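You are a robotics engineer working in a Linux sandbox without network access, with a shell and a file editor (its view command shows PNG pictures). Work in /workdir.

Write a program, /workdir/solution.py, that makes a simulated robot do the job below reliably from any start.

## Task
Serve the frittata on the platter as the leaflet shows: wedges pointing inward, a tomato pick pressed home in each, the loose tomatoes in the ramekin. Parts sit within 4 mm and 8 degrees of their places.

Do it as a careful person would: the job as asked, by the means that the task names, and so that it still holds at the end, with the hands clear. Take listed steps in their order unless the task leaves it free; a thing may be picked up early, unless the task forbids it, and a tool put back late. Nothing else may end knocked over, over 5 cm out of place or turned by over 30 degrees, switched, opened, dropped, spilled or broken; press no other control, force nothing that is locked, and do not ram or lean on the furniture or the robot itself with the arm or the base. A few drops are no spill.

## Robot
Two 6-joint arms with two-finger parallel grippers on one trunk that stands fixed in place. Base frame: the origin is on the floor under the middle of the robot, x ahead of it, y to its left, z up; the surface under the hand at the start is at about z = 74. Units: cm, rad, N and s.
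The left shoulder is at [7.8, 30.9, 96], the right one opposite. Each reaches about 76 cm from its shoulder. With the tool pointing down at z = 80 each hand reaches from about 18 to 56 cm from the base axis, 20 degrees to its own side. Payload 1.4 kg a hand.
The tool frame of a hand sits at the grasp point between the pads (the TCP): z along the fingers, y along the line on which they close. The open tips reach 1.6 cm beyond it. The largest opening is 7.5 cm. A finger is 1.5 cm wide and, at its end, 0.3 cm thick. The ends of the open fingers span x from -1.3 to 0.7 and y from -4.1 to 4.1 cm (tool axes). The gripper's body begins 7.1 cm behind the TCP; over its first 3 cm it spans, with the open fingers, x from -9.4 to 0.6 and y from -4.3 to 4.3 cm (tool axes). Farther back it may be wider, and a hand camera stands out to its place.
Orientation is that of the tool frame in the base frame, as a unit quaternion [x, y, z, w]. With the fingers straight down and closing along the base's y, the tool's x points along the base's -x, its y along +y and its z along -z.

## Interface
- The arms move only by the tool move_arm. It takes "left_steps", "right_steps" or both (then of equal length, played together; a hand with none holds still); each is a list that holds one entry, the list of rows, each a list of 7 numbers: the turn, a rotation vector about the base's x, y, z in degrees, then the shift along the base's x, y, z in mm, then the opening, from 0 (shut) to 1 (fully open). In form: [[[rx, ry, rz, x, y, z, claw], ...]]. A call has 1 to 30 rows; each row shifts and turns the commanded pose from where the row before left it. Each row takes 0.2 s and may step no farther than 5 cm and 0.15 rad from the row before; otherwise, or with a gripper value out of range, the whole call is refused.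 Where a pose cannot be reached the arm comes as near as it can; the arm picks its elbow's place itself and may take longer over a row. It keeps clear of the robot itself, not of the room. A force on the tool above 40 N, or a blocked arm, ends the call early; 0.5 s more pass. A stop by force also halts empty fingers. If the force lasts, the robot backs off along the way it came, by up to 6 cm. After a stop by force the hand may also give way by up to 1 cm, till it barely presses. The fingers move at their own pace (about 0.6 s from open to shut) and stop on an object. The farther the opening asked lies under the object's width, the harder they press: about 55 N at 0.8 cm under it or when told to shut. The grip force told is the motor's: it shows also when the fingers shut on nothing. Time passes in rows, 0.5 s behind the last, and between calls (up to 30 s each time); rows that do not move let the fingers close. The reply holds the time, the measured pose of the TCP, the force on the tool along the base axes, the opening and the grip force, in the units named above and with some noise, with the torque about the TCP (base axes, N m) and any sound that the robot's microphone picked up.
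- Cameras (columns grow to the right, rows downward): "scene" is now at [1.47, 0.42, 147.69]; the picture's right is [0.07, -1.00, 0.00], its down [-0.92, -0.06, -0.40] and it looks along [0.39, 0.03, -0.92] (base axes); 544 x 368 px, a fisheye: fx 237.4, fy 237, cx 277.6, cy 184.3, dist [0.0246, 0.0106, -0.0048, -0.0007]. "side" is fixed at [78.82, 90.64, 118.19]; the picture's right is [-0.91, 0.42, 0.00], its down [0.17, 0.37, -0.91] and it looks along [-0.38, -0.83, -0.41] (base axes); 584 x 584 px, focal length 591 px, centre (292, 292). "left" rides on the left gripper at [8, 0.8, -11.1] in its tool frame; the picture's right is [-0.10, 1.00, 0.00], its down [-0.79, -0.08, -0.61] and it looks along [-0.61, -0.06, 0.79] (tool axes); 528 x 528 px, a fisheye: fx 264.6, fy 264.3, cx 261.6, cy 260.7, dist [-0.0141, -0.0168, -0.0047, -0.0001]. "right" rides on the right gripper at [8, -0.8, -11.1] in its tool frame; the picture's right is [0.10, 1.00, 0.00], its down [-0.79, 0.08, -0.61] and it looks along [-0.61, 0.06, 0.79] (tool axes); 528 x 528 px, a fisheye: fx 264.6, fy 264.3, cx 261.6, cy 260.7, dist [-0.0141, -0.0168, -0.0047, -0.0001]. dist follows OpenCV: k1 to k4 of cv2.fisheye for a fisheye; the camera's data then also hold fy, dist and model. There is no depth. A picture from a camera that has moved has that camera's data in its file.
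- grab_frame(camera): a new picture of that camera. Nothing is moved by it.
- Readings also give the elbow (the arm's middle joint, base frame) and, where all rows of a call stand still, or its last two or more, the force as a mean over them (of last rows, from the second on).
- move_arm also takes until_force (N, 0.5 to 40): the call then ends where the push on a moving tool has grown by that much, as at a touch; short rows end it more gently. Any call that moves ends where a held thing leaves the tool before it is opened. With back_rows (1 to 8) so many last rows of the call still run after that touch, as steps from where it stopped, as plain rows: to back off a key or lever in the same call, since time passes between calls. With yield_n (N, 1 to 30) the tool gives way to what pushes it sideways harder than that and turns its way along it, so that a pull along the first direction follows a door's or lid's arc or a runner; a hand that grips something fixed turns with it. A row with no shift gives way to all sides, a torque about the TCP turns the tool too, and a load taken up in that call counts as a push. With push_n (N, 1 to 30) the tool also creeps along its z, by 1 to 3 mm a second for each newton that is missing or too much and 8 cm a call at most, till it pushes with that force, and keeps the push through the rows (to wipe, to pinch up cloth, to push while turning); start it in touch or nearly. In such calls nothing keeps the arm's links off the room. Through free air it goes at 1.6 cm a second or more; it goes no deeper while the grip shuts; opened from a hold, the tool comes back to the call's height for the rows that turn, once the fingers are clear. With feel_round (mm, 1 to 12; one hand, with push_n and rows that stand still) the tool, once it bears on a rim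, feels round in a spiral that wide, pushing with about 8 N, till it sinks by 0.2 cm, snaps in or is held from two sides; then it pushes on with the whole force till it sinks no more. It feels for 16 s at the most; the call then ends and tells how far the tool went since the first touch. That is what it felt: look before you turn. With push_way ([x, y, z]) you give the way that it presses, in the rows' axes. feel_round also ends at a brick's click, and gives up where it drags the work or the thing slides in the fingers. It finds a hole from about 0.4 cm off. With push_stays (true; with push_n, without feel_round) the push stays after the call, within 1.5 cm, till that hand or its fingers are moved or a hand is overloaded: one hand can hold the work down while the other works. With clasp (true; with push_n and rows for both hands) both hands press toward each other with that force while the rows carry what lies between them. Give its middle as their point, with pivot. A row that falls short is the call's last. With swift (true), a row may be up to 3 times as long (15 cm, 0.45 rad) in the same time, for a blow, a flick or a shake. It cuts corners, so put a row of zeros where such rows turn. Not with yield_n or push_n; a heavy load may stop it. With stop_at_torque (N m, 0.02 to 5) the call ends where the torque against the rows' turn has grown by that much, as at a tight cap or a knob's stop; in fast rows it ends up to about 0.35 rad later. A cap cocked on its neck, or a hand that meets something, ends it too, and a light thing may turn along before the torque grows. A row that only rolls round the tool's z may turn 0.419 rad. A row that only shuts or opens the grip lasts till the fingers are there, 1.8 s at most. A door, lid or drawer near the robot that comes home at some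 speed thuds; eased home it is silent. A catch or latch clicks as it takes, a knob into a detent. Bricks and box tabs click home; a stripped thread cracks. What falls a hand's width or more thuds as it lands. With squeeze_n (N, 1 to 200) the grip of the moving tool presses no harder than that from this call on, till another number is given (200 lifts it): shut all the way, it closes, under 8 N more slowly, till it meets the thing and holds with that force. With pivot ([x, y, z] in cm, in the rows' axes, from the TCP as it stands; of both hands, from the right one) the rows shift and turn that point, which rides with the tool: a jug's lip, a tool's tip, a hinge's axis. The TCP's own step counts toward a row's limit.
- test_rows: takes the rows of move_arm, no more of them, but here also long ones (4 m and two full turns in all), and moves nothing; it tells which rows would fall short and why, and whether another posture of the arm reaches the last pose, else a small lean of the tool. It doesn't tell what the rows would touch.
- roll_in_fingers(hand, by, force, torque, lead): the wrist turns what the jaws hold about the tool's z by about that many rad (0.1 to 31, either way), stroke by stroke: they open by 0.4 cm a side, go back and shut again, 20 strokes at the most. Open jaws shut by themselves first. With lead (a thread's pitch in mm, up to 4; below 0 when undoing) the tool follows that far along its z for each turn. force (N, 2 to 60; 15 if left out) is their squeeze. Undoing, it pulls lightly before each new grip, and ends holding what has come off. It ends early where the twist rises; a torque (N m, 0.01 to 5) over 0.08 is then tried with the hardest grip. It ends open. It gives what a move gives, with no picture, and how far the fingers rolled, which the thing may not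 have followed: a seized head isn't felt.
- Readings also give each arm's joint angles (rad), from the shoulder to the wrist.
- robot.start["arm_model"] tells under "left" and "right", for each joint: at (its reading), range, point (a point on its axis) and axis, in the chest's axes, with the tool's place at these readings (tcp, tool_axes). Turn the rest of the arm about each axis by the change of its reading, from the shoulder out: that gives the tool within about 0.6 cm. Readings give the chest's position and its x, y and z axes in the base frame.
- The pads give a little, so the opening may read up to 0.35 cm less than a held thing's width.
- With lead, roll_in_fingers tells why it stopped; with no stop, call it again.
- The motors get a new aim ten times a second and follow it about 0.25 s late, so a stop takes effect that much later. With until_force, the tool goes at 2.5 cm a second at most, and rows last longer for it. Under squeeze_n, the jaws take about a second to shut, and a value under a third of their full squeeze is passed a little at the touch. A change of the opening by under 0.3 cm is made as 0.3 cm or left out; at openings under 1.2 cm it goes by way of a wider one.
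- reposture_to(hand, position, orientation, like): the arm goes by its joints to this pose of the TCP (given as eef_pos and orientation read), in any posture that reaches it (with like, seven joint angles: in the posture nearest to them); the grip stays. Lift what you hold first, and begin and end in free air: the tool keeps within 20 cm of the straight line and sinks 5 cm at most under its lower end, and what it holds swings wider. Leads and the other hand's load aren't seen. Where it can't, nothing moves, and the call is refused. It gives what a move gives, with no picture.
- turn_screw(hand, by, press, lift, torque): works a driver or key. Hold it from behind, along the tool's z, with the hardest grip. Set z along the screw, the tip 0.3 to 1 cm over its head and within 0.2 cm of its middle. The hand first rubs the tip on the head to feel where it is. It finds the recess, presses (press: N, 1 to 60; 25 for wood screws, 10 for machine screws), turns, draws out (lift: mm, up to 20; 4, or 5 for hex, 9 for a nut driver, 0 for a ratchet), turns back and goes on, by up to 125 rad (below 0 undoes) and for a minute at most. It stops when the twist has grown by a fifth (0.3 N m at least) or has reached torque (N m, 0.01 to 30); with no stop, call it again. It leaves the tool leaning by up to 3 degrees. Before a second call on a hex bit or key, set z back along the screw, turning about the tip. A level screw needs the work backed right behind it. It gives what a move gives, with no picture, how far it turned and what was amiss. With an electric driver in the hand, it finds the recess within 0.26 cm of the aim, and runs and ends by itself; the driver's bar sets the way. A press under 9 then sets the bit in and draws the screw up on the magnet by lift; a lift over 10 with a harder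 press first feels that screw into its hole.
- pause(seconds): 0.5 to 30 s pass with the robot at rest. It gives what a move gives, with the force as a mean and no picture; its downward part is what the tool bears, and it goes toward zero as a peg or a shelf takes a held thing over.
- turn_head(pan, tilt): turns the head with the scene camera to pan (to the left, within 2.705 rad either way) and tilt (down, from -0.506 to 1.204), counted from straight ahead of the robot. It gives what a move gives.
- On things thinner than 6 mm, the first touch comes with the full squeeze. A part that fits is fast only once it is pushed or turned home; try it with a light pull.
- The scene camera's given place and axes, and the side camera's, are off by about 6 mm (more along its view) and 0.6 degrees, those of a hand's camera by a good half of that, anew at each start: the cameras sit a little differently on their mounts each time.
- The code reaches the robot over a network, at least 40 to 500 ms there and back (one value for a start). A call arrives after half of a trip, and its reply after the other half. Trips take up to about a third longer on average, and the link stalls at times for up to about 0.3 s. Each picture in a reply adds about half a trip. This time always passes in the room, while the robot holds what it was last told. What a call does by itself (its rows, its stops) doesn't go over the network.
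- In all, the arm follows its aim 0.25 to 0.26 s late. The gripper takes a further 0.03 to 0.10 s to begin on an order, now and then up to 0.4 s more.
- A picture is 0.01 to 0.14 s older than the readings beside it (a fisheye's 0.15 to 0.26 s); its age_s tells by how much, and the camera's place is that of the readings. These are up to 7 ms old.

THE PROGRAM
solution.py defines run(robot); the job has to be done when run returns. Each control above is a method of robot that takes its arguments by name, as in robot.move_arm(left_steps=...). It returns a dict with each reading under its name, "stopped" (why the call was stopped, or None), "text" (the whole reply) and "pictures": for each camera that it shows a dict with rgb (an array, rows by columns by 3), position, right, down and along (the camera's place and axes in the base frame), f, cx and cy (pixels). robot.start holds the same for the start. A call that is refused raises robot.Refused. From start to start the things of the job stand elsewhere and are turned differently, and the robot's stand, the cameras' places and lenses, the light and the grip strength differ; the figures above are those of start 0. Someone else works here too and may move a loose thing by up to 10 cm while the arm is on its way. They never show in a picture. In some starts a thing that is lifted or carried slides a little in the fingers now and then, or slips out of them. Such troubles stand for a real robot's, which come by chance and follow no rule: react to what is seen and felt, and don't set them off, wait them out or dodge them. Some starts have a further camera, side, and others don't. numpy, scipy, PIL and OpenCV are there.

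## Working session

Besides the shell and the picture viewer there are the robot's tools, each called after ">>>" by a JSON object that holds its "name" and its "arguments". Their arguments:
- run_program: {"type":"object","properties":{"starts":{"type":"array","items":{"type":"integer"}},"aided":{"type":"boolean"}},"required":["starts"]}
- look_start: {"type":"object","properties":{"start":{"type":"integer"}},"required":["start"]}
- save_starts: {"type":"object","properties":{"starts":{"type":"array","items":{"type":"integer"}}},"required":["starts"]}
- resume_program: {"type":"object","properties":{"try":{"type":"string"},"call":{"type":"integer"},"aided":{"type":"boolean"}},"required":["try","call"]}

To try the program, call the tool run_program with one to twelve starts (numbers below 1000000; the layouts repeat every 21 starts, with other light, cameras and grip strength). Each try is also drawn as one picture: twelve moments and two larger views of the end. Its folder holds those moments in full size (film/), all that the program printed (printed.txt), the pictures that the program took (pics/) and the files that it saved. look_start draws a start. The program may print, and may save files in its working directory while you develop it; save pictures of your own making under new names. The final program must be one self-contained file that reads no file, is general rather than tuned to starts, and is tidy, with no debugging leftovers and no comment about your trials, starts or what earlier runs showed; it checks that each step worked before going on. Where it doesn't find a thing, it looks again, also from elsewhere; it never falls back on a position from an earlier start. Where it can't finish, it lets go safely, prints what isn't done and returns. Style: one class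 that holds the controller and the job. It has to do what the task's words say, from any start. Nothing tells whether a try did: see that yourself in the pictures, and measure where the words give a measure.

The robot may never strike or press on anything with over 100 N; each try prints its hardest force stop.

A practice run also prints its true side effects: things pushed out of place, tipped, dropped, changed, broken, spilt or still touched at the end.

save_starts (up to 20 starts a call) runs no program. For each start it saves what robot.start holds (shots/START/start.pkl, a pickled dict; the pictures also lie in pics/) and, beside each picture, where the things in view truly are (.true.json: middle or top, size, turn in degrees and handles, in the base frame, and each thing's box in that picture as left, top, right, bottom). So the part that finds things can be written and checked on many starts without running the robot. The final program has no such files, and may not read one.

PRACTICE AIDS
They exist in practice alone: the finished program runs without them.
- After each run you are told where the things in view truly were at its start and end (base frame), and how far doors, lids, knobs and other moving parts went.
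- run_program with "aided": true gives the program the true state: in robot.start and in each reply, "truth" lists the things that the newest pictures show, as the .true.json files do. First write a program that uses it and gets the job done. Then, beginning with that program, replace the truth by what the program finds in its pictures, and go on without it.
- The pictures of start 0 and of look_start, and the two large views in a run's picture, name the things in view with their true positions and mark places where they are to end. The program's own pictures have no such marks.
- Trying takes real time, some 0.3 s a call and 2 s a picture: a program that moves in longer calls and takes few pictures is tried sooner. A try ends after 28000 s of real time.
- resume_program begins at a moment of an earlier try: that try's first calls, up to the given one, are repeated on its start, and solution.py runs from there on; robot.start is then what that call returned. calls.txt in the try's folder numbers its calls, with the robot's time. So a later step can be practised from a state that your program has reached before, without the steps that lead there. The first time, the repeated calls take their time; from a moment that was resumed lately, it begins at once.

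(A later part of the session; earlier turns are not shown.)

```bash
cd /workdir; cat src/b_wfind.py src/c_room.py
```

```text
# ---------------------------------------------------------------- finding things

CELL = 0.4
MAP = np.stack(np.meshgrid(np.arange(20, 90, CELL), np.arange(-64, 74, CELL), [TABLE], indexing="ij"), -1)[:, :, 0]
EVERYWHERE = np.ones(MAP.shape[:2], bool)
COUNTS = {"platter": 1, "board": 1, "holder": 1, "tray": 1, "ramekin": 1, "tomato": 4, "wedge": 6, "pick": 6}
FIXTURES = ("platter", "board", "holder", "tray")
# The heights above the table at which the origin of a thing lies when it rests flat.
RESTS = {"ramekin": (0, FLOOR), "tomato": (1.19, 1.19 + FLOOR, 1.59 + FLOOR), "pick": (1.19,), "wedge": (1.3, 1.3 + FLOOR, 2.5)}
LEAST_MATCH = {"wedge": 0.72, "tomato": 0.7, "ramekin": 0.6}
ON_ITS_SIDE = about(0, np.pi / 2) @ about(2, deg(15.6))
YAWS = about(2, deg(np.arange(0, 360, 10)))
# How a kind is searched for: the levels at which the views are merged, the heights of its origin, its rotations.
SEARCHES = {
    "platter": ((1.0,), (0,), YAWS[:1]), "ramekin": ((1.0, 2.6), (0,), YAWS[:1]), "board": ((1.1,), (0,), YAWS[:18]),
    "holder": ((2.3,), (0,), YAWS[:18]), "tray": ((0.5,), (0,), YAWS[:18]),
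    "tomato": ((1.2, 2.0, 2.8, 3.6), (1.2, 2.0, 2.8), YAWS[:1]),
    "wedge": ((0.7, 1.9, 3.1, 4.3), (1.3, 2.5), np.concatenate([YAWS, YAWS @ ON_ITS_SIDE])),
}


def tie(thing, tilt, yaw, aside, height, anchor=None):
    """Says how well the pose of a thing is known."""
    thing.anchor = thing.pose if anchor is None else anchor
    thing.hold = np.diag(np.array([tilt, tilt, yaw, aside, aside, height]) ** -2.0)
    return thing


def make_thing(kind, frame):
    thing = Record(kind=kind, parts=SHAPES[kind], pose=frame, match=0.0, shown=0, due=0, sides=0, home=False, tries=0, hole_seen=False)
    return tie(thing, *{"wedge": (0.2, 0.3, 2, 0.8), "pick": (0.3, 0.3, 2, 0.8), "tomato": (0.01, 0.01, 2, 0.8),
                        "ramekin": (0.03, 0.01, 2, 0.4)}.get(kind, (0.002, 0.2, 3, 0.02)))


def let_rest(thing, height=0.8):
    """Ties a thing to the surface under it if it seems to lie flat on it, and else loosely to its height."""
    rests = TABLE + np.array(RESTS.get(thing.kind, [0]))
    rest = rests[np.argmin(np.abs(rests - thing.pose[2, 3]))]
    rolls = thing.kind in ("tomato", "pick")
    if thing.kind == "pick":
        # Its knob lies on the table at the lowest.
        axis, slope = thing.pose[:3, 2], -0.26 - 0.3 * max(thing.pose[2, 3] - rests[0], 0)
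        if axis[2] < slope:
            thing.pose = pose(turn_between(axis, polar(heading(axis)) + slope * UP) @ rot(thing.pose), pos(thing.pose))
    tilt, yaw = {"tomato": (0.001, 0.001), "ramekin": (0.05, 0.001), "platter": (0.05, 0.001)}.get(thing.kind, (0.3, 0.3))
    near = abs(rest - max(thing.pose[2, 3], rests[0])) < (0.4 if thing.kind == "ramekin" else 0.22)
    if near and (rolls or thing.pose[2, 2] > np.cos(deg(4))):
        level = rot(thing.pose) if rolls else about(2, heading(thing.pose[:3, 0]))
        return tie(thing, tilt if rolls else 0.003, yaw, 2, 0.03, pose(level, [*thing.pose[:2, 3], rest]))
    return tie(thing, tilt, yaw, 2, height)


def fall(thing):
    """How far a tomato falls when it is let go; all else is set down."""
    rests = TABLE + np.array(RESTS["tomato"])
    return thing.pose[2, 3] - rests[rests < thing.pose[2, 3] + 0.3].max(initial=rests[0]) if thing.kind == "tomato" else 0


def table_colour(views):
    """The colour of the table in one camera; most of the near half of the map is bare."""
    colours = []
    for view in views:
        pixels, seen = in_sight(view, MAP[5:105:3, 50:290:3])
        colours.append(sample(view.colour, pixels[seen]))
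    return np.median(np.concatenate(colours), 0)


def shares(views, points, tint, blockers=()):
    """The share of the views that show a tint at each point; near and steep views count most."""
    total, weights = 0, 1e-4
    for view in views:
        pixels, seen = in_sight(view, points, blockers)
        away, colour = points - pos(view.eye), sample(view.colour, pixels) - view.arm.table
        weight = seen * (np.abs(away[..., 2]) + 2) / norm(away) ** 2
        total, weights = total + weight * np.interp(colour @ TINTS[tint], RAMPS[tint], (0, 1)), weights + weight
    return total / weights


def likely_poses(layers, kind, rotations, heights):
    """Poses at which a shape fills a volume of shares, with little around it: clusters of rivals, best first."""
    part = SHAPES[kind][0]
    steps = CELL * np.arange(-int(part.size / CELL) - 4, int(part.size / CELL) + 5)
    patch = np.stack(np.meshgrid(steps, steps, [0], indexing="ij"), -1)[:, :, 0]
    frames, scores = [], []
    for rotation, height in itertools.product(rotations, heights):
        local = np.array([patch + (level - height) * UP for level in layers]) @ rotation
        depth = (local @ part.planes[:, :3].T + part.planes[:, 3]).max(-1)
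        inside, around = (depth < 0) & (depth > -3), (depth > 0.2) & (depth < 1.3)
        around &= (np.array(list(layers)) > height + (part.points @ rotation[2]).min())[:, None, None]
        if inside.any():
            kernels = inside / inside.sum() - 0.8 * around / around.sum()
            scores.append(sum(cv2.filter2D(share, -1, kernel, borderType=cv2.BORDER_CONSTANT) for share, kernel in zip(layers.values(), kernels)))
            frames.append(pose(rotation, height * UP))
    scores, frames = np.array(scores), np.array(frames)
    best = scores.max(0)
    tops = np.argwhere((best == ndimage.maximum_filter(best, 7)) & (best > 0.1))
    clusters = []
    for i, j in sorted(tops, key=lambda top: -best[tuple(top)]):
        window = np.s_[max(i - 5, 0):i + 6, max(j - 5, 0):j + 6]
        local = scores[:, window[0], window[1]].reshape(len(frames), -1)
        rivals = []
        for k in np.argsort(-local.max(1)):
            frame = shifted(frames[k], MAP[window].reshape(-1, 3)[local[k].argmax()])
            if local[k].max() < 0.75 * best[i, j] or len(rivals) == 4:
                break
            if all(norm(twist_to(frame, rival) * [2, 2, 2, 0.6, 0.6, 1]) > 1 for rival in rivals):
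                rivals.append(frame)
        clusters.append(rivals)
    return clusters


def pick_through(views, centre, blockers=()):
    """The pose of a pick with its tomato here that best explains the green around it, and how green that is."""
    yaw, rise = grid(deg(np.arange(0, 360, 10)), deg([-90, -65, -40, -15, 10, 35, 60, 90]))
    frames = pose(about(2, yaw) @ about(1, np.pi / 2 - rise), centre)
    slices = apply(frames, np.vstack([ring(1.1, -1.55, 12), ring(0.5, -1.8, 4)]))
    green = shares(views, slices, "green", [*blockers, (SHAPES["tomato"][0], frames[0])]).mean(-1)
    return frames[green.argmax()], green.max()


def fitted(views, kind, frames, others):
    """The thing that fits the views best, from these first guesses at its pose."""
    rivals = []
    for frame in frames:
        rivals.append(make_thing(kind, frame))
        if kind in FIXTURES:
            adjust(views, rivals[-1:], (6, 4), others, reach=24)
        adjust(views, rivals[-1:], (4, 2, 1.2), others, reach=6)
        if rivals[-1].match > 0.8:
            break
    return max(rivals, key=lambda thing: thing.match * thing.shown ** 0.25)


def candidates(views, kind, known=(), area=EVERYWHERE):
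    """Clusters of poses in an area of the map at which the views suggest a further thing of this kind."""
    (levels, heights, rotations), tint = SEARCHES[kind], SHAPES[kind][0].tint
    alike = [(part, frame) for part, frame in parts_of(known) if part.tint == tint]
    layers = {level: np.zeros(area.shape, np.float32) for level in levels}
    for level, layer in layers.items():
        layer[area] = shares(views, MAP[area] + level * UP, tint, alike)
    return likely_poses(layers, kind, rotations, heights)


def find_things(views, known, area=EVERYWHERE):
    """The things in the views that are not among the known ones."""
    things = list(known)
    for kinds in (("ramekin",), ("wedge",), ("board",), ("holder",), ("tray",), ("tomato", "pick")):
        clusters = candidates(views, kinds[0], things, area) if any(missing(things, kind) for kind in kinds) else []
        for rivals in clusters[:40]:
            if any(missing(things, kind) for kind in kinds) and not taken(things, kinds[0], rivals[0]):
                thing = fitted(views, kinds[0], rivals, things)
                if "pick" in kinds:
                    frame, green = pick_through(views, pos(thing.pose), parts_of(things))
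                    thing = fitted(views, "pick", [frame], things) if green > 0.35 else thing
                if missing(things, thing.kind) and plausible(views, thing, things):
                    things.append(let_rest(thing))
    return things[len(known):]


def missing(things, kind):
    return COUNTS[kind] - sum(thing.kind == kind or (kind == "pick" and pierced(thing)) for thing in things)


def taken(things, kind, frame):
    """Whether a thing of this kind would lie in one of the things."""
    middle = apply(frame, [SHAPES[kind][0].middle])
    size, round_thing = SHAPES[kind][0].size, kind in ("tomato", "pick")
    return any(distance_to(thing, middle)[0] < (0.9 if round_thing else 0.2)
               or (thing.kind == kind and norm(pos(thing.pose) - pos(frame)) < 0.6 * size)
               for thing in things if round_thing or thing.kind not in ("tomato", "pick"))


def plausible(views, thing, others):
    """Whether a fitted thing lies on the edges, is filled with its tint and has a place of its own."""
    part = thing.parts[0]
    inner = apply(thing.pose, part.middle + 0.75 * (part.points - part.middle))
    filled = shares(views, inner, part.tint, parts_of(others)).mean() if thing.kind in ("wedge", "tomato") else 1
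    return (thing.match > LEAST_MATCH.get(thing.kind, 0.5) and thing.sides > 1 and filled > 0.55
            and -0.5 < apply(thing.pose, part.points)[:, 2].min() - TABLE < 4 and not taken(others, thing.kind, thing.pose))


def align_ribs(views, platter, others):
    """Turns the model of the platter onto its ribs, which show as light strips between dark lines. Faint ones tell only of a large turn."""
    turns = deg(np.arange(-31, 31.1, 0.5))
    rib, radius = grid(np.arange(6) * SECTOR, np.arange(6.0, 13.5))
    tops, aside = radius[:, None] * polar(turns[:, None] + rib) + 1.2 * UP, 0.4 * polar(turns[:, None] + rib + np.pi / 2)
    contrast = 0
    for view in views:
        pixels, seen = in_sight(view, apply(platter.pose, np.array([tops, tops + aside, tops - aside])), parts_of(others))
        middle, left, right = sample(view.colour, pixels)[..., 2]
        contrast += (np.clip(2 * np.minimum(middle - left, middle - right), -0.1, 0.4) * seen.all(0)).sum(1)
    (found,), (strength,) = peaks(contrast[None], turns)
    if strength > 3 or (strength > 1 and abs(found) > deg(4.5)):
        platter.pose = platter.pose @ pose(about(2, found), np.zeros(3))


def hole_depth(views, frame, others):
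    """How much darker than its surroundings the spot of the hole is on a wedge in this pose; 0 if no view shows it."""
    spots = HOLE + np.vstack([[0, 0, 0], ring(0.13, 0, 6)])[:, None] + np.vstack([[0, 0, 0], ring(0.55, 0, 8)])
    total, weights = 0, 0.02
    for view in views:
        pixels, seen = in_sight(view, apply(frame, spots), parts_of(others))
        light, away = sample(view.colour, pixels)[..., 2], pos(view.eye) - apply(frame, HOLE)
        weight = seen.all() * max(unit(away) @ frame[:3, 2] - 0.25, 0) * (20 / norm(away)) ** 2
        total, weights = total + weight * (np.percentile(light[:, 1:], 25, axis=1) - light[:, 0]).max(), weights + weight
    return total / weights


def among(thing, things):
    return any(thing is other for other in things)


def but(things, *left_out):
    return [thing for thing in things if not among(thing, left_out)]


def hold_still(thing, loose, leeway=0.1):
    """Ties a thing to its pose, so that a single view moves it across the line of sight but not along it."""
    if loose:
        return let_rest(thing, min(4 * leeway, 0.8))
    if thing.kind in FIXTURES:
        return tie(thing, 0.001, 0.001, leeway, 0.01, let_rest(thing).anchor)
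    return tie(thing, 0.2 * leeway, 0.2 * leeway, leeway, 0.05)


def make_out(views, things, arms):
    """Adds what the views show to the things; the better the things are known, the better the arms' flaws are."""
    if missing(things, "platter"):
        for rivals in candidates(views, "platter")[:1]:
            things.insert(0, make_thing("platter", rivals[0]))
    adjust(views, things[:1], (6, 4, 2.5, 1.5), things[1:], reach=30, arms=arms)
    for _ in range(4):
        new = find_things(views, things)
        things += new
        rough = [thing for thing in things if thing.kind in FIXTURES[1:]]
        for widths in (2, 1.2, 1), (1,):
            adjust(views, [let_rest(thing) for thing in but(things, *rough)], widths, rough, arms=arms)
        adjust(views, rough, (3, 2, 1.2), but(things, *rough), reach=6)
        if not new or not any(missing(things, kind) for kind in COUNTS):
            break


def vanished(thing, things):
    """Whether the last fit of a known thing had it in sight and did not find it, or found one of the others."""
    if thing.kind not in FIXTURES and taken(but(things, thing), thing.kind, thing.pose):
        return True
    return thing.due > 16 and thing.match < 0.6 * LEAST_MATCH.get(thing.kind, 0.6)


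def clearly_seen(thing):
    return thing.shown > 14 and thing.match > 0.8 * LEAST_MATCH.get(thing.kind, 0.6)


def still_there(views, things):
    """Those of the things that the views show where they were."""
    for thing in things:
        adjust(views, [hold_still(thing, not thing.home)], (3, 1.5), but(things, thing), reach=6)
    return [thing for thing in things if not vanished(thing, things)]


# ---------------------------------------------------------------- obstacles

TALL = 30.0
BODY_MIDDLE, BODY_HALF = np.array([0.0, 0.0, 80.0]), np.array([18.0, 46.5, 9.0])


def unknown_heights():
    """What is taken for granted before the survey: the room above the middle of the table is free."""
    return np.where((MAP[..., 0] > 72) | (MAP[..., 1] < -43.5), TALL, 8.0)


def strangeness(view, things):
    """For each pixel, from 0 to 1: how unlike wood its colour is, and the same with dark patches counted in."""
    yellow, red, light = np.moveaxis(view.colour - view.arm.table, -1, 0)
    coloured = np.max([-yellow / 0.14, -red / 0.07, (yellow - np.maximum(red, 0)) / 0.2, red / 0.35], 0)
    dark = cv2.morphologyEx(light, cv2.MORPH_BLACKHAT, np.ones((35, 35))) / 0.4
    known = np.zeros(light.shape, np.uint8)
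    for part, frame in parts_of(things):
        cv2.fillPoly(known, [np.int32(project(view, apply(frame, outline(part, apply(inverse(frame), pos(view.eye)))[0])))], 1)
    return np.clip(2 * np.dstack([coloured, np.maximum(coloured, dark)]) - 1.3, 0, 1) * (1 - cv2.dilate(known, np.ones((5, 5))))[..., None]


def map_heights(views, things):
    """The height of whatever else stands on the table: up to where many views see bare wood through it."""
    heights, left = np.zeros(MAP.shape[:2] + (2,)), np.ones(MAP.shape[:2], bool)
    for part, frame in parts_of(things):
        spots = (apply(frame, part.points) - MAP[0, 0])[:, 1::-1] / CELL
        left &= cv2.fillConvexPoly(np.zeros(left.shape), cv2.convexHull(np.int32(spots.round())), 1) == 0
    left = np.dstack([ndimage.binary_erosion(left, iterations=2, border_value=1)] * 2)
    blockers = parts_of(thing for thing in things if thing.kind in ("ramekin", "wedge"))
    images = [strangeness(view, things) for view in views]
    for level in np.r_[0.8:8:0.8, 9:TALL:2]:
        cells = left[..., 1].copy()
        points, covered, total, weights = MAP[cells] + level * UP, 0, 0, 1e-4
        for view, image in zip(views, images):
            pixels, seen = in_sight(view, points, blockers)
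            weight = (seen / norm(points - pos(view.eye)))[:, None]
            total, weights = total + weight * sample(image, pixels), weights + weight
            covered += in_sight(view, points)[1][:, None]
        left[cells] &= np.where(covered > 1, total > 0.6 * weights, unknown_heights()[cells][:, None] > level)
        left = ndimage.binary_opening(left, np.ones((2, 2, 1)))
        heights[left] = level + (0.8 if level < 8 else 2)
    # The robot's own body shows behind the map's near edge. What is merely dark and flat is a shadow.
    heights[:10] = heights[10]
    return np.where(heights[..., 1] > 3.5, heights[..., 1], heights[..., 0])


def distance_field(heights):
    """The distance to the nearest obstacle, up to 7 cm, in layers above the table."""
    flat = np.array([cv2.distanceTransform((heights <= z).astype(np.uint8), cv2.DIST_L2, 5) for z in np.arange(0, TALL, CELL)])
    flat = np.clip((flat - 1) * CELL, -CELL, 7)
    field = flat.copy()
    for i in range(1, int(7 / CELL)):
        field[i:] = np.minimum(field[i:], np.hypot(flat[:-i], (i - 0.5) * CELL))
    return np.moveaxis(field, 0, -1)


def room_around(scene, points, radii=0.0):
    """The distance from points or spheres to the mapped obstacles, the robot's body, the things and the table.

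    The table's top is known best of all, so it counts as a little farther off than it is.
    """
    flat = points.reshape(-1, 3)
    room = ndimage.map_coordinates(scene.field, ((flat - MAP[0, 0]) / CELL).T, order=1, mode="nearest")
    room = np.minimum(room, (np.abs(flat - BODY_MIDDLE) - BODY_HALF).max(1) - 1.5)
    low = np.flatnonzero(flat[:, 2] < TABLE + 13)
    for thing in scene.things:
        span = max(norm(part.middle) + part.size for part in thing.parts) + 4
        near = low[norm(flat[low] - pos(thing.pose)) < span]
        room[near] = np.minimum(room[near], distance_to(thing, flat[near]))
    return np.minimum(room.reshape(points.shape[:-1]) - radii, np.maximum(2 * (points[..., 2] - radii - TABLE) + 0.1, -1))


def clearance(scene, arm, q, gap, load=None):
    """For each posture, the least room around the hand, the links and the points of a load, given in the tool's frame.

    The other arm counts as parked.
    """
    tools, (links, radii) = tool_pose(arm, q), link_spheres(arm, q)
    points, radii = [hand_points(tools, gap), links], np.r_[HAND[:, 3], radii]
    if load is not None:
        points, radii = points + [apply(tools, load)], np.r_[radii, np.zeros(len(load))]
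    return np.minimum(room_around(scene, np.concatenate(points, -2), radii).min(-1), apart(arm_spheres(arm, q), arm.rival) - 6.5)


def apart(spheres, other_spheres):
    (mine, my_radii), (theirs, their_radii) = spheres, other_spheres
    return (norm(mine[..., :, None, :] - theirs[..., None, :, :]) - my_radii[:, None] - their_radii).min((-1, -2))
```

```bash
cd /workdir; sed -n 340,402p src/a_geometry.py
```

```text
PALM_PARTS = [prism([(-9.4, -4.5), (-9.4, 4.5), (0.9, 4.5), (0.9, -4.5)], -10, -6.5), prism(ring(3.2, 0, 12)[:, :2] - [4.4, 0], -20, -8)]


def hand_spheres():
    """The hand as rows of x, y, z, radius, and the side to which each one moves as the fingers open."""
    rows = []
    for z in np.r_[1.6:-1:-0.5, -1.5:-7:-1.0]:
        front, back, thick = (np.interp(-z, -FINGER[:, 0], FINGER[:, i]) for i in (1, 2, 3))
        for x in np.linspace(back, front, 2 + int((front - back) / (0.8 if z > -1 else 1.5))):
            rows += [(x, side * y, z, 0 if z > -1 else 0.15, side) for side in (1, -1) for y in (0, thick)]
    rows += [(x, y, z, 1.2, 0) for x, y, z in zip(*grid(np.linspace(-8.4, -0.2, 6), np.linspace(-3.5, 3.5, 5), [-7.4, -9.3]))]
    rows += [(-4.4, 0, z, 3.6, 0) for z in (-11.5, -14, -16.5)] + [(x, 0, -12, 1.2, 0) for x in (0, 2, 4, 6)]
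    return np.array(rows + [(8.9, y, -12, 1.7, 0) for y in (-0.8, 0.8)])


HAND = hand_spheres()


def hand_points(tool, gap, spheres=HAND):
    return apply(tool, spheres[:, :3] + np.multiply.outer(np.multiply.outer(gap, spheres[:, 4] / 2), [0, 1, 0]))


def true_angles(arm, reading=None, way=None):
    reading, way = (arm.reading, arm.way) if reading is None else (reading, way)
    return reading + joint_flaws(arm.flaws, joint_loads(arm, reading), way) + arm.slack


def true_pose(arm):
    return tool_pose(arm, true_angles(arm))


def hand_parts(tool, gap):
    fingers = [(part, tool @ pose(np.eye(3), [0, side * gap / 2, 0])) for side, part in FINGER_PARTS]
    return fingers + [(part, tool) for part in PALM_PARTS]


def link_spheres(arm, q):
    """Centres and radii of spheres that fill the arm's links."""
    shoulder, elbow, end, wrist, _ = skeleton(arm, q)
    spans = [(shoulder, elbow, (0.4, 0.6, 0.8, 1.0), 5.0), (elbow, end, (0.2, 0.4, 0.6, 0.8), 4.8), (end, wrist, (0, 0.6), 4.2)]
    return (np.stack([a + t * (b - a) for a, b, steps, _ in spans for t in steps], -2),
            np.array([radius for _, _, steps, radius in spans for _ in steps]))


def arm_spheres(arm, q):
    """A coarse hull of a whole arm, to keep the two arms apart."""
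    links, radii = link_spheres(arm, q)
    hand = [[-4.4, 0, -14], [-4.2, 0, -7], [-1, 0, -1], [7, 0, -12]]
    return np.concatenate([links, apply(tool_pose(arm, q), hand)], -2), np.r_[radii, 5, 7.5, 5, 4]


def distance_to(thing, points):
    """Signed distance from points to a thing, good up to a few cm."""
    local = apply(inverse(thing.pose), points)
    if thing.kind in SECTIONS:
        flat, out = np.c_[norm(local[:, :2]), local[:, 2]], []
        for r0, z0, r1, z1, thick in SECTIONS[thing.kind]:
            offset, span = flat - [r0, z0], np.array([r1 - r0, z1 - z0])
            out.append(norm(offset - np.outer(np.clip(offset @ span / (span @ span), 0, 1), span)) - thick)
        if thing.kind == "platter":
            aside = flat[:, 0] * np.sin(wrap(heading(local), SECTOR))
            out.append(norm(np.c_[aside, flat[:, 0] - np.clip(flat[:, 0], 4, 14), np.maximum(flat[:, 1] - 0.95, 0)]) - 0.25)
        return np.min(out, 0)
```

```bash
cd /workdir; sed -n 1,230p src/d_plan.py
```

```text
# ---------------------------------------------------------------- planning

HOVER = 4.5
PAD = np.array([0.05, 0.0, 1.0])
FINGERTIP = np.array([0.2, 0.0, 1.3])
TILTS = deg(np.r_[-45:30:7.5, 30:48:4, 49:60:2])
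FLIPS = np.array([0, np.pi])
RIM_GAP = 2.0
CORNERS = 3.85


def strain(arm, q):
    """What speaks against postures for coming near a joint's stop or the end of the reach; infinite beyond it.

    A plan that is made with an empty hand keeps some room for how the grasp turns out.
    """
    room = joint_room(arm, q) + 0.05 * bool(arm.load)
    return np.where(room < 0, np.inf, 12 * np.maximum(0.25 - room, 0) ** 2 + 5 * np.maximum(0.8 - q[..., 2], 0) ** 2)


def crowding(room):
    return np.where(room < 0.05, np.inf, 6 * np.maximum(0.8 - room, 0) ** 2)


def raised(arm, tool, height):
    """The pose from which the hand comes down to this one. A wedge comes tip first, past the ramekin's flaring rim."""
    if not arm.load:
        return backed(tool, height)
    return shifted(tool, height * (UP + 0.2 * (arm.load.kind == "wedge") * rot(tool) @ arm.held[:3, 0]))


def entry_strain(arm, tools):
    return strain(arm, joint_angles(arm, tools)) + 0.3 * strain(arm, joint_angles(arm, backed(tools, HOVER)))


def entry_room(scene, arm, tools, gaps):
    """The least room around the hand on its way down to these poses; the fingertips alone rule out most of them."""
    gaps = gaps + np.zeros(len(tools))
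    room = room_around(scene, hand_points(tools, gaps, HAND[HAND[:, 2] > 0])).min(-1)
    for height in 0, 1, 2.5:
        k = room > -0.1
        room[k] = np.minimum(room[k], clearance(scene, arm, joint_angles(arm, backed(tools[k], height)), gaps[k]) + 0.15 * height)
    return room


def without(scene, *things):
    return Record(things=but(scene.things, *things), field=scene.field, lane=scene.lane)


def cheapest(costs, surcharge):
    """The index and the total of the best choice, where the surcharge is too slow to be reckoned for all."""
    order = np.argsort(costs)[:np.isfinite(costs).sum()]
    best, least = None, np.inf
    for first in range(0, len(order), 200):
        chunk = order[first:first + 200]
        if costs[chunk[0]] >= least - 0.05:
            break
        totals = costs[chunk] + surcharge(chunk)
        if totals.min() < least:
            best, least = chunk[totals.argmin()], totals.min()
    return best, least


def on_its_side(thing):
    return thing.kind == "wedge" and abs(thing.pose[2, 2]) < 0.6


def tip_angle(held):
    """How far a held pick's tip points from the fingers' way toward the camera."""
    return np.arctan2(-held[..., 0, 2], -held[..., 2, 2])


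def pinches_slice(held):
    """Whether fingers that close on a pick's tomato would meet the slice under it first."""
    x, y, z = np.moveaxis(apply(held, ring(1.33, -1.28, 24)), -1, 0)
    front, back = (np.interp(-z, -FINGER[:, 0], FINGER[:, i]) for i in (1, 2))
    return ((np.abs(y) > 1.1) & (z < 1.7) & (x < front + 0.1) & (x > back - 0.1)).any(-1)


def grasps(thing):
    """Poses of the tool that take hold of a thing, its width there, the openings to come with, and what speaks against each."""
    at, banks, shallow = pos(thing.pose), deg(np.arange(-32, 33, 8)), 0
    if thing.kind == "ramekin":
        around, spare, flip, skew, bank, tilt = grid(deg(np.arange(0, 360, 15)), [2.2], FLIPS, deg([-30, -15, 0, 15, 30]), 2 * banks[2:-2], TILTS)
        seats = pose(about(2, around) @ about(0, deg(-15)), at + 3.8 * polar(around + np.pi / 2) + 2.2 * UP)
        widths, costs = 0.4, (skew / 0.3) ** 2 + (bank / 0.25) ** 2
    elif on_its_side(thing):
        spare, flip, skew, bank, tilt = grid([1.9], FLIPS, deg([-12, 0, 12]), banks[1:-1], TILTS)
        seats = pose(about(2, heading(thing.pose[:3, 2]) + np.pi / 2), apply(thing.pose, [2.1, 0.7 * np.sign(thing.pose[2, 1]), 0]))
        widths, costs = 2.5, (skew / 0.25) ** 2 + (bank / 0.22) ** 2
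    elif thing.kind == "wedge":
        # A wedge is safest between its two corners. Its tapered sides may slide out; there the fingers bear with
        # that edge of theirs which is nearest to the wide end.
        along, rise, spare, flip, skew, bank, tilt = grid([0.6, 1.4, 2.3, CORNERS], [0, 0.4], [1.4, 2.3], FLIPS, deg([-10, 0, 10]), banks[1:-1], TILTS)
        edges = apply(placed(tool_rotation(flip, 0 * bank, tilt), PAD, (rise - 0.1)[:, None] * UP), FINGER_EDGES)
        high, low = (np.where(edges[..., 2] < level, edges[..., 0], -9).max(1) for level in (1.1, 0.1))
        bearing = np.where(along < CORNERS, high, np.mean(edges[..., 0], 1, where=edges[..., 2] < 1.1))
        seats = thing.pose @ pose(np.eye(3), np.c_[along - bearing, 0 * along, rise - 0.1])
        widths = 2.85 + 0.56 * along
        costs = (skew / 0.2) ** 2 + (bank / 0.22) ** 2 + rise + (along < CORNERS) * (2 + (along - 1.4) ** 2 + 2 * (high - low) ** 2)
    elif thing.kind == "tomato":
        rise, shallow, spare, flip, skew, bank, tilt = grid([0, 0.2, 0.35], [0, 1], [0.8, 1.6], FLIPS, deg(np.arange(-90, 90, 10)), banks, TILTS)
        seats, widths, costs = pose(np.eye(3), at + rise[:, None] * UP), 2.3, (bank / 0.4) ** 2 + (rise / 0.25) ** 2
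    else:
        # A pick is taken by its tomato, or else by its stick near the tip or by its knob.
        spot, rise, spare, flip, skew, bank, tilt = grid(range(5), [0, 0.25], [0.9, 1.7, 2.5], FLIPS, deg(np.arange(-40, 41, 10)), banks, TILTS)
        along, shallow, widths, costs = np.array([[0, 0, 2.3, 0], [0.3, 0, 2.3, 0.3], [0.2, 1, 2.3, 0.3], [-2.9, 0, 0.15, 6], [3, 0, 0.45, 7]])[spot].T
        spots = np.maximum(at + np.outer(along, thing.pose[:3, 2]), [0, -99, TABLE + 0.6])
        seats = pose(about(2, heading(thing.pose[:3, 2])), spots + rise[:, None] * UP)
        costs = costs + (bank / 0.4) ** 2 + (rise / 0.25) ** 2 + (spare > 2)
    tools = seats @ placed(tool_rotation(flip + skew, bank, tilt), PAD + np.outer(shallow, FINGERTIP - PAD), np.zeros(3))
    if thing.kind == "pick":
        held, k = inverse(tools) @ thing.pose, widths > 1
        costs += (held[:, 1, 2] / np.where(k, 0.25, 0.4)) ** 2
        costs[k] += 2 * pinches_slice(held[k])
    return Record(tools=tools, widths=widths + 0 * spare, gaps=widths + spare, costs=costs + 3 * shallow + 0.5 * (tilt - 0.25) ** 2)


def plan_grasp(scene, arm, thing, places=None, limit=np.inf):
    """The best grasp from which the thing can go to one of the places; with none given, a pick is to be pivoted."""
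    options = grasps(thing)
    costs = options.costs + entry_strain(arm, options.tools)
    able = costs < limit
    tools, gaps, costs = options.tools[able], options.gaps[able], costs[able]
    holds, ends = inverse(thing.pose) @ tools, tools.copy()
    if places:
        onward = np.full(len(tools), np.inf)
        for frame, cost in zip(places.frames, places.costs):
            totals = cost + strain(arm, joint_angles(arm, frame @ holds))
            ends[totals < onward], onward = frame @ holds[totals < onward], np.minimum(onward, totals)
        costs = costs + onward
    elif thing.kind == "pick":
        held = inverse(holds)
        costs[(tip_angle(held) < deg(40)) | (np.abs(held[:, 1, 2]) > 0.3) | (norm(pos(held) - PAD) > 0.45)] = np.inf

    def surcharge(k):
        extra = crowding(entry_room(scene, arm, tools[k], gaps[k]))
        if places and places.firm:
            free = np.isfinite(extra)
            extra[free] += crowding(entry_room(without(scene, thing), arm, ends[k[free]], gaps[k[free]]) + 0.1)
        return extra

    best, cost = cheapest(np.where(costs < limit, costs, np.inf), surcharge)
    return None if cost >= limit else Record(arm=arm, thing=thing, tool=tools[best], gap=gaps[best], width=options.widths[able][best], cost=cost)


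def choice(frames, costs=0.0, firm=True):
    """Places to which a thing may go; if they are not firm, there are more of their kind."""
    return Record(frames=frames, costs=costs + np.zeros(len(frames)), firm=firm)


def plan_release(scene, arm, places):
    """The best of the places for what the hand holds, and how wide to open there."""
    place, spare = grid(np.arange(len(places.frames)), [1.8, 1.2, 0.7])
    tools = places.frames[place] @ inverse(arm.held)
    costs = places.costs[place] + entry_strain(arm, tools) + 0.5 * (1.8 - spare) ** 2
    costs += 0.7 * np.abs(joint_angles(arm, shifted(tools, HOVER * UP)) - arm.reading).max(1)
    best, cost = cheapest(costs, lambda k: crowding(entry_room(scene, arm, tools[k], arm.gap + spare[k]) + 0.1))
    return None if best is None else Record(frame=places.frames[place[best]], gap=arm.gap + spare[best], cost=cost)


def on_platter(platter, angle, radius, height):
    return platter.pose @ pose(about(2, angle), radius * polar(angle) + height * UP)


def slots(platter):
    return on_platter(platter, (np.arange(6) + 0.5) * SECTOR, WEDGE_PLACE, FLOOR + 1.3)


def nearest_slot(platter, wedge):
    return min(slots(platter), key=lambda slot: norm(pos(slot) - pos(wedge.pose)))


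def ramekin_places(platter):
    return choice(on_platter(platter, deg(np.arange(0.0, 360, 10)), 0, FLOOR))


def tomato_places(arm, platter, ramekin, tomatoes):
    """Places in the ramekin beside the tomatoes there: the leaflet's square, from the far side, and as low as can be."""
    angle, drop = grid(deg(np.arange(0, 360, 15)), [0.1, 0.5, 0.9, 1.3, 1.8])
    spots = pos(ramekin.pose) + 1.75 * polar(angle + heading(platter.pose[:3, 0])) + (1.58 + drop[:, None]) * UP
    costs = 0.6 * drop ** 2 + 2 * np.sin(2 * angle) ** 2 - 0.15 * (norm(spots[:, :2] - arm.base[:2]) - norm(pos(ramekin.pose)[:2] - arm.base[:2]))
    for tomato in tomatoes:
        away = spots - pos(tomato.pose)
        costs += np.where(norm(away) < 2.4, np.inf, 4 * np.maximum(2.5 - norm(away[:, :2]), 0) ** 2)
    spot, yaw, bank, tilt = grid(np.flatnonzero(np.isfinite(costs)), deg(np.arange(-60, 61, 20)), deg([-15, 0, 15]), deg(np.arange(10, 46, 7)))
    rotations = tool_rotation(heading(pos(ramekin.pose) - arm.base) + yaw, bank, tilt)
    return choice(pose(rotations @ rot(arm.held), spots[spot]), costs[spot] + bank ** 2)


def levelled(thing):
    """The rotation nearest to the thing's in which it lies at rest."""
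    axis = thing.pose[:3, 2]
    if thing.kind == "pick":
        return turn_between(axis, polar(heading(axis)) - 0.08 * UP) @ rot(thing.pose)
    if on_its_side(thing):
        faces = SHAPES["wedge"][0].planes[:, :3] @ rot(thing.pose).T
        return turn_between(faces[faces[:, 2].argmin()], -UP) @ rot(thing.pose)
    return turn_between(axis, UP * np.sign(axis[2])) @ rot(thing.pose)


def ways_to_lie(thing):
    """The rotations in which a thing may be laid down, and what speaks against each.

    A wedge on its side is best leant so far that it falls flat, once the face with its hole is known.
    """
    level = levelled(thing)
    if on_its_side(thing) and thing.hole_seen:
        leant = turn(np.outer(deg([62, 54]), np.cross(level[:, 2], UP))) @ level
        return np.array([*leant, level, rot(thing.pose)]), np.array([0, 1, 8, 14])
    return np.array([level, rot(thing.pose)]), np.array([0, 8])


def spare_places(scene, arm, user, thing, count=3):
    """Free places on the table where an arm can lay a thing so that it is handy for the arm that is to use it."""
    x, y = grid(np.arange(25, 68, 2.0), np.arange(-50, 53, 2.0))
    spots, scene, size = np.c_[x, y, TABLE + 0 * x], without(scene, thing), norm(corners(thing)).max()
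    low, high = (room_around(scene, spots[:, None] + np.vstack([ring(0, z, 1), ring(size / 2, z, 8), ring(size, z, 16)])).min(1) for z in (0.6, 2.5))
    costs = np.where(low < 0.9, 400, 0.5 * (5.1 - high) ** 2) + 0.02 * norm(spots - pos(thing.pose)) + 2 * (x < 26)
    for base, weight in (arm.base, 0.3), (user.base, 1.5):
        costs += weight * (np.maximum(np.abs(norm(spots[:, :2] - base[:2]) - 38) - 4, 0) / 4) ** 2
    costs += np.interp(norm(spots[:, None] - scene.lane).min(1) - RIM - size, [1.6, 2, 3.5, 5.5], [200, 4, 1, 0])
    best = np.argsort(costs)[:min(4 * count, max((costs < 400).sum(), 1)):4]
    ways, drawbacks = ways_to_lie(thing)
    spot, yaw, way = grid(best, deg(np.arange(0, 360, 15)), range(len(ways)))
    rotations = about(2, yaw) @ ways[way]
    frames = pose(rotations, spots[spot] + (0.03 - (rotations[:, 2] @ corners(thing).T).min(1))[:, None] * UP)
    # A wedge that lies crosswise can be taken from either end; a pick is best taken from beyond its tip.
```

```bash
cd /workdir; sed -n 231,420p src/d_plan.py
```

```text
    outward = heading(spots[spot] - user.base)
    off = {"wedge": wrap(heading(rotations[:, :, 0]) + np.pi / 2 - outward, np.pi),
           "pick": wrap(heading(rotations[:, :, 2]) - outward)}.get(thing.kind, 0)
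    return choice(frames, costs[spot] - costs[best[0]] + 2 * off ** 2 + drawbacks[way], firm=False)


def plan_shove(scene, arm, wedge):
    """A push with the shut fingertips that swings the tip of a wedge round to where it can be taken."""
    level = placed(about(2, heading(wedge.pose[:3, 0])), [-2.6, 0, 0], apply(wedge.pose, [-2.6, 0, 0]))
    yaw, bank, tilt = grid(heading(pos(wedge.pose) - arm.base) + deg(np.arange(-90, 91, 15)), deg([-30, -15, 0, 15, 30]), TILTS)
    plans = []
    for side, sweep, rise in itertools.product((1, -1), (1.5, 3), (0, 0.6)):
        start, end = apply(level, [[-2.6, 2.6 * side, rise], [-2.6, -sweep * side, rise]])
        after = level @ placed(about(2, side * np.arctan((sweep + 1) / 5.3)), [2.7, 0, 0], [2.7, 0, 0])
        starts, ends = (placed(tool_rotation(yaw, bank, tilt), FINGERTIP, point) for point in (start, end))
        off = wrap(heading(after[:3, 0]) - heading(pos(after) - arm.base), np.pi)
        costs = entry_strain(arm, starts) + entry_strain(arm, ends) + bank ** 2 + 0.5 * tilt ** 2 + 2 * off ** 2
        costs += 0.3 * (norm(pos(after) - arm.base) - norm(pos(wedge.pose) - arm.base))
        costs += 3 * max(1.5 - room_around(without(scene, wedge), apply(after, corners(wedge)).clip([0, -99, TABLE + 2])).min(), 0)
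        best, cost = cheapest(costs, lambda k: crowding(entry_room(scene, arm, starts[k], 0.0))
                              + crowding(entry_room(without(scene, wedge), arm, ends[k], 0.0)))
        if best is not None:
            plans.append(Record(start=starts[best], end=ends[best], after=after, cost=cost))
    return min(plans, key=lambda plan: plan.cost, default=None)


def workplace(scene, arms, platter):
    """A place for the platter at which both arms reach all over it."""
    spots = np.stack(grid(np.arange(41.5, 50, 0.5), platter.pose[1, 3] + np.arange(-3, 3.1, 0.5), [TABLE]), -1)
    fixed = without(scene, platter, *(thing for thing in scene.things if thing.kind not in FIXTURES))
    room = room_around(fixed, spots[:, None] + ring(RIM, 1, 48)).min(1)
    costs = 8 * np.maximum(2 - room, 0) ** 2 + 0.02 * sum(norm(spots - arm.base) ** 2 for arm in arms)
    return spots[costs.argmin()]


def plan_slide(scene, arm, platter, way):
    """The best pinch on the rim with which a hand can draw the platter along a way, or else push it."""
    behind, off, flip, lean, tilt = grid(FLIPS, deg(np.arange(-12, 13, 3)), FLIPS, deg([0, 10, 20, 30]), deg(np.arange(-40, 41, 10)))
    around = heading(way) + behind + off
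    seats = pose(about(2, around - np.pi / 2) @ about(0, -lean), pos(platter.pose) + 14.12 * polar(around) + 1.03 * UP)
    tools = seats @ placed(tool_rotation(flip, 0 * flip, tilt), FINGERTIP, np.zeros(3))
    costs = entry_strain(arm, tools) + entry_strain(arm, shifted(tools, way)) + 3 * (lean - 0.45) ** 2 + tilt ** 2 + 20 * off ** 2 + behind
    around_it = without(scene, platter, *(thing for thing in scene.things if rides(platter, thing)))
    best, cost = cheapest(costs, lambda k: crowding(0.15 + np.minimum(entry_room(scene, arm, tools[k], RIM_GAP),
                                                                      entry_room(around_it, arm, shifted(tools[k], way), RIM_GAP))))
    return None if best is None else Record(arm=arm, tool=tools[best], cost=cost)


PEG = np.array([0.1, 0.0, 0.7])
PEG_RADIUS = 3.1
# A pick is turned in the fingers until its tip leans by this much from their way.
TIP_ANGLE = deg(41)


def peg_poses(tool, held, rotation, angles, backs=0.0):
    """Poses of the helping hand whose shut fingertips lie across the stick of a held pick at these angles, or so far short of it."""
    angles, backs = np.broadcast_arrays(np.atleast_1d(angles), backs)
    offsets = PEG_RADIUS * np.stack([np.sin(angles), np.full(len(angles), -held[1, 2]), np.cos(angles)], -1)
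    return placed(rotation, PEG + np.outer(backs, UP), apply(tool, pos(held) + offsets))


def plan_pivot(scene, arm, helper):
    """Where the two hands meet to turn a pick: the holding hand's pose and the helping hand's rotation."""
    spots = np.stack(grid(np.arange(34, 45, 2), np.arange(-16, 1, 2), TABLE + np.arange(10, 20)), -1)
    yaw = heading(spots - helper.base)
    tools = placed(tool_rotation(yaw + np.pi / 2, 0 * yaw, deg(10) + 0 * yaw), PAD, spots)
    rotations = about(2, yaw) @ about(1, deg(-65)) @ about(2, -np.pi / 2) @ DOWNWARD
    pegs = joint_angles(helper, np.array([peg_poses(tool, arm.held, rotation, deg([150, 90, 30])) for tool, rotation in zip(tools, rotations)]))
    q = joint_angles(arm, tools)
    costs = strain(arm, q) + strain(helper, pegs).max(1) + 0.15 * spots[:, 2] + 0.004 * norm(spots[:, :2] - [41, -6]) ** 2
    swept = PAD + np.vstack([ring(4, 0, 12)[:, [0, 2, 1]]])
    best, _ = cheapest(costs, lambda k: crowding(np.minimum(clearance(scene, arm, q[k], arm.gap, swept),
                                                            clearance(scene, helper, pegs[k], 0.0).min(1)) - 1.5))
    if best is None:
        raise RuntimeError("no room to turn the pick")
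    return tools[best], rotations[best]


def pick_places(wedge, held):
    """Poses of a held pick that stands pressed home in a wedge."""
    upright = turn_between(held[:3, 2], UP) @ rot(held)
    return choice(pose(about(2, deg(np.arange(0, 360, 6))) @ upright, apply(wedge.pose, PICK_SEAT)))


def off_midline(thing, held):
    """How far the middle of a held thing, where the pads touch it, lies to one side of the tool's axis."""
    axis = {"wedge": held[:3, 0], "pick": held[:3, 2]}.get(thing.kind, np.zeros(3))
    return held[1, 3] + axis[1] * (axis @ (PAD - pos(held)))


def centred(arm, thing, held):
    """The pose of a thing in the hand, kept near the middle between the fingers, where good pictures have shown that to be."""
    aside = off_midline(thing, held) - np.median(arm.midlines)
    return held if thing.kind == "ramekin" else shifted(held, [0, np.clip(aside, -0.08, 0.08) - aside, 0])


def load_points(arm):
    """The corners of what the hand holds, in the tool's frame."""
    if arm.load:
        return apply(arm.held, np.vstack([part.points[::1 + len(part.points) // 20] for part in arm.load.parts]))
    return None


def detours(arm, start, goal):
    """Lists of postures that end at the goal: the direct way first, then higher ones and ones nearer to the robot."""
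    def lifted(q, up, back):
        return joint_angles(arm, shifted(tool_pose(arm, q), up * UP - back * polar(q[0])))

    yield [goal]
    for up, back in ((3, 0), (6, 0), (6, 6), (12, 4), (16, 14)):
        yield [lifted((start + goal) / 2, up, back), goal]
        yield [lifted(start, up, back), lifted(goal, up, back), goal]
        yield [lifted(start, up, back), lifted((start + goal) / 2, up + 3, back + 8), lifted(goal, up, back), goal]


def postures(start, stations):
    return np.vstack([np.linspace(a, b, int(3 + np.abs(b - a).max() / 0.03)) for a, b in zip([start, *stations], stations)])


def plan_way(scene, arm, start, goal, gap):
    """Postures that lead to the goal clear of everything: the first of the usual ways that does, or the best one bent at random."""
    load, random = load_points(arm), np.random.default_rng()
    needed = min(1.5, clearance(scene, arm, np.array([start, goal]), gap, load).min() - 0.15)
    room = min(-0.15, joint_room(arm, np.array([start, goal])).min() - 0.02)

    def lack(stations):
        path = postures(start, stations)
        return np.maximum(needed - clearance(scene, arm, path, gap, load), 0) + 10 * np.maximum(room - joint_room(arm, path), 0)

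    ways = []
    for stations in detours(arm, start, goal):
        ways.append((lack(stations).sum(), stations))
        if ways[-1][0] == 0:
            return stations
    least, best = min((way for way in ways if len(way[1]) == 4), key=lambda way: way[0])
    for _ in range(400):
        bend = random.normal(0, random.choice([0.05, 0.15]), (4, 6)) * random.integers(0, 2, (4, 1)) * [[1], [1], [1], [0]]
        least, best = min((least, best), (lack(best + bend).sum(), best + bend), key=lambda way: way[0])
        if least == 0:
            break
    if lack(best).max() > max(needed - 0.7, 0.1):
        raise RuntimeError("no free way for the %s arm" % arm.name)
    return best


def viewpoint(scene, arm, point, earlier=(), wanted=UP, distances=(6, 10)):
    """A posture from which the hand's camera looks at a point, from another side than the earlier views did."""
    yaw, bank, tilt, aside, ahead = grid(heading(point - arm.base) + deg(np.arange(-100, 101, 20)), deg([-30, -15, 0, 15, 30]),
                                         deg(np.arange(-30, 46, 15)), [2.5, 7], distances)
    tools = placed(tool_rotation(yaw, bank, tilt), np.c_[aside, 0 * aside, ahead], point)
    q, sights = joint_angles(arm, tools), unit(pos(tools @ arm.seat) - point)
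    costs = 4 * (1 - sights @ wanted) + 0.3 * np.abs(q - arm.reading).max(1) + 0.05 * ahead + strain(arm, q)
    costs[pos(tools)[:, 2] - point[2] < 0.6 * distances[0]] = np.inf
    for view in earlier:
        costs += 3 * np.exp(-(norm(sights - unit(pos(view.eye) - point)) / 0.45) ** 2)
    best, _ = cheapest(costs, lambda k: crowding(clearance(scene, arm, q[k], FULL_GAP, load_points(arm)) - 1.2))
    if best is None:
        raise RuntimeError("no place to look from")
    return q[best]


def in_place(things, platter, thing, tolerance):
    """Whether a thing is where the leaflet shows it."""
    served = [other for other in things if other.home]
    if thing.kind == "tomato":
        spots = [apply(inverse(other.pose), pos(thing.pose)) for other in served if other.kind == "ramekin"]
        return any(norm(spot[:2]) < 2.8 and spot[2] < 2.6 for spot in spots)
    if thing.kind == "pick":
        return False
    # The ramekin is centred by its ring as soon as it stands on the floor.
    places, tolerance = (slots(platter), tolerance) if thing.kind == "wedge" else (ramekin_places(platter).frames, 0.45)
    errors = np.array([twist_to(place, thing.pose) for place in places])
    return bool(((norm(errors[:, 3:5]) < tolerance) & (np.abs(errors[:, 5]) < 0.4) & (norm(errors[:, :3]) < deg(6))).any())


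def rides(platter, thing):
    return thing is not platter and norm(apply(inverse(platter.pose) @ thing.pose, corners(thing))[:, :2]).max() < RIM


def rim_gap(thing, places):
    """How near the platter's rim comes to a thing if the platter is at these places."""
    return norm((apply(thing.pose, corners(thing))[:, None] - places)[..., :2]).min() - RIM


def in_the_way(thing, lane):
    return rim_gap(thing, lane[-1]) < 1.2 or rim_gap(thing, lane) < min(rim_gap(thing, lane[0]) - 1, 0.5)
```

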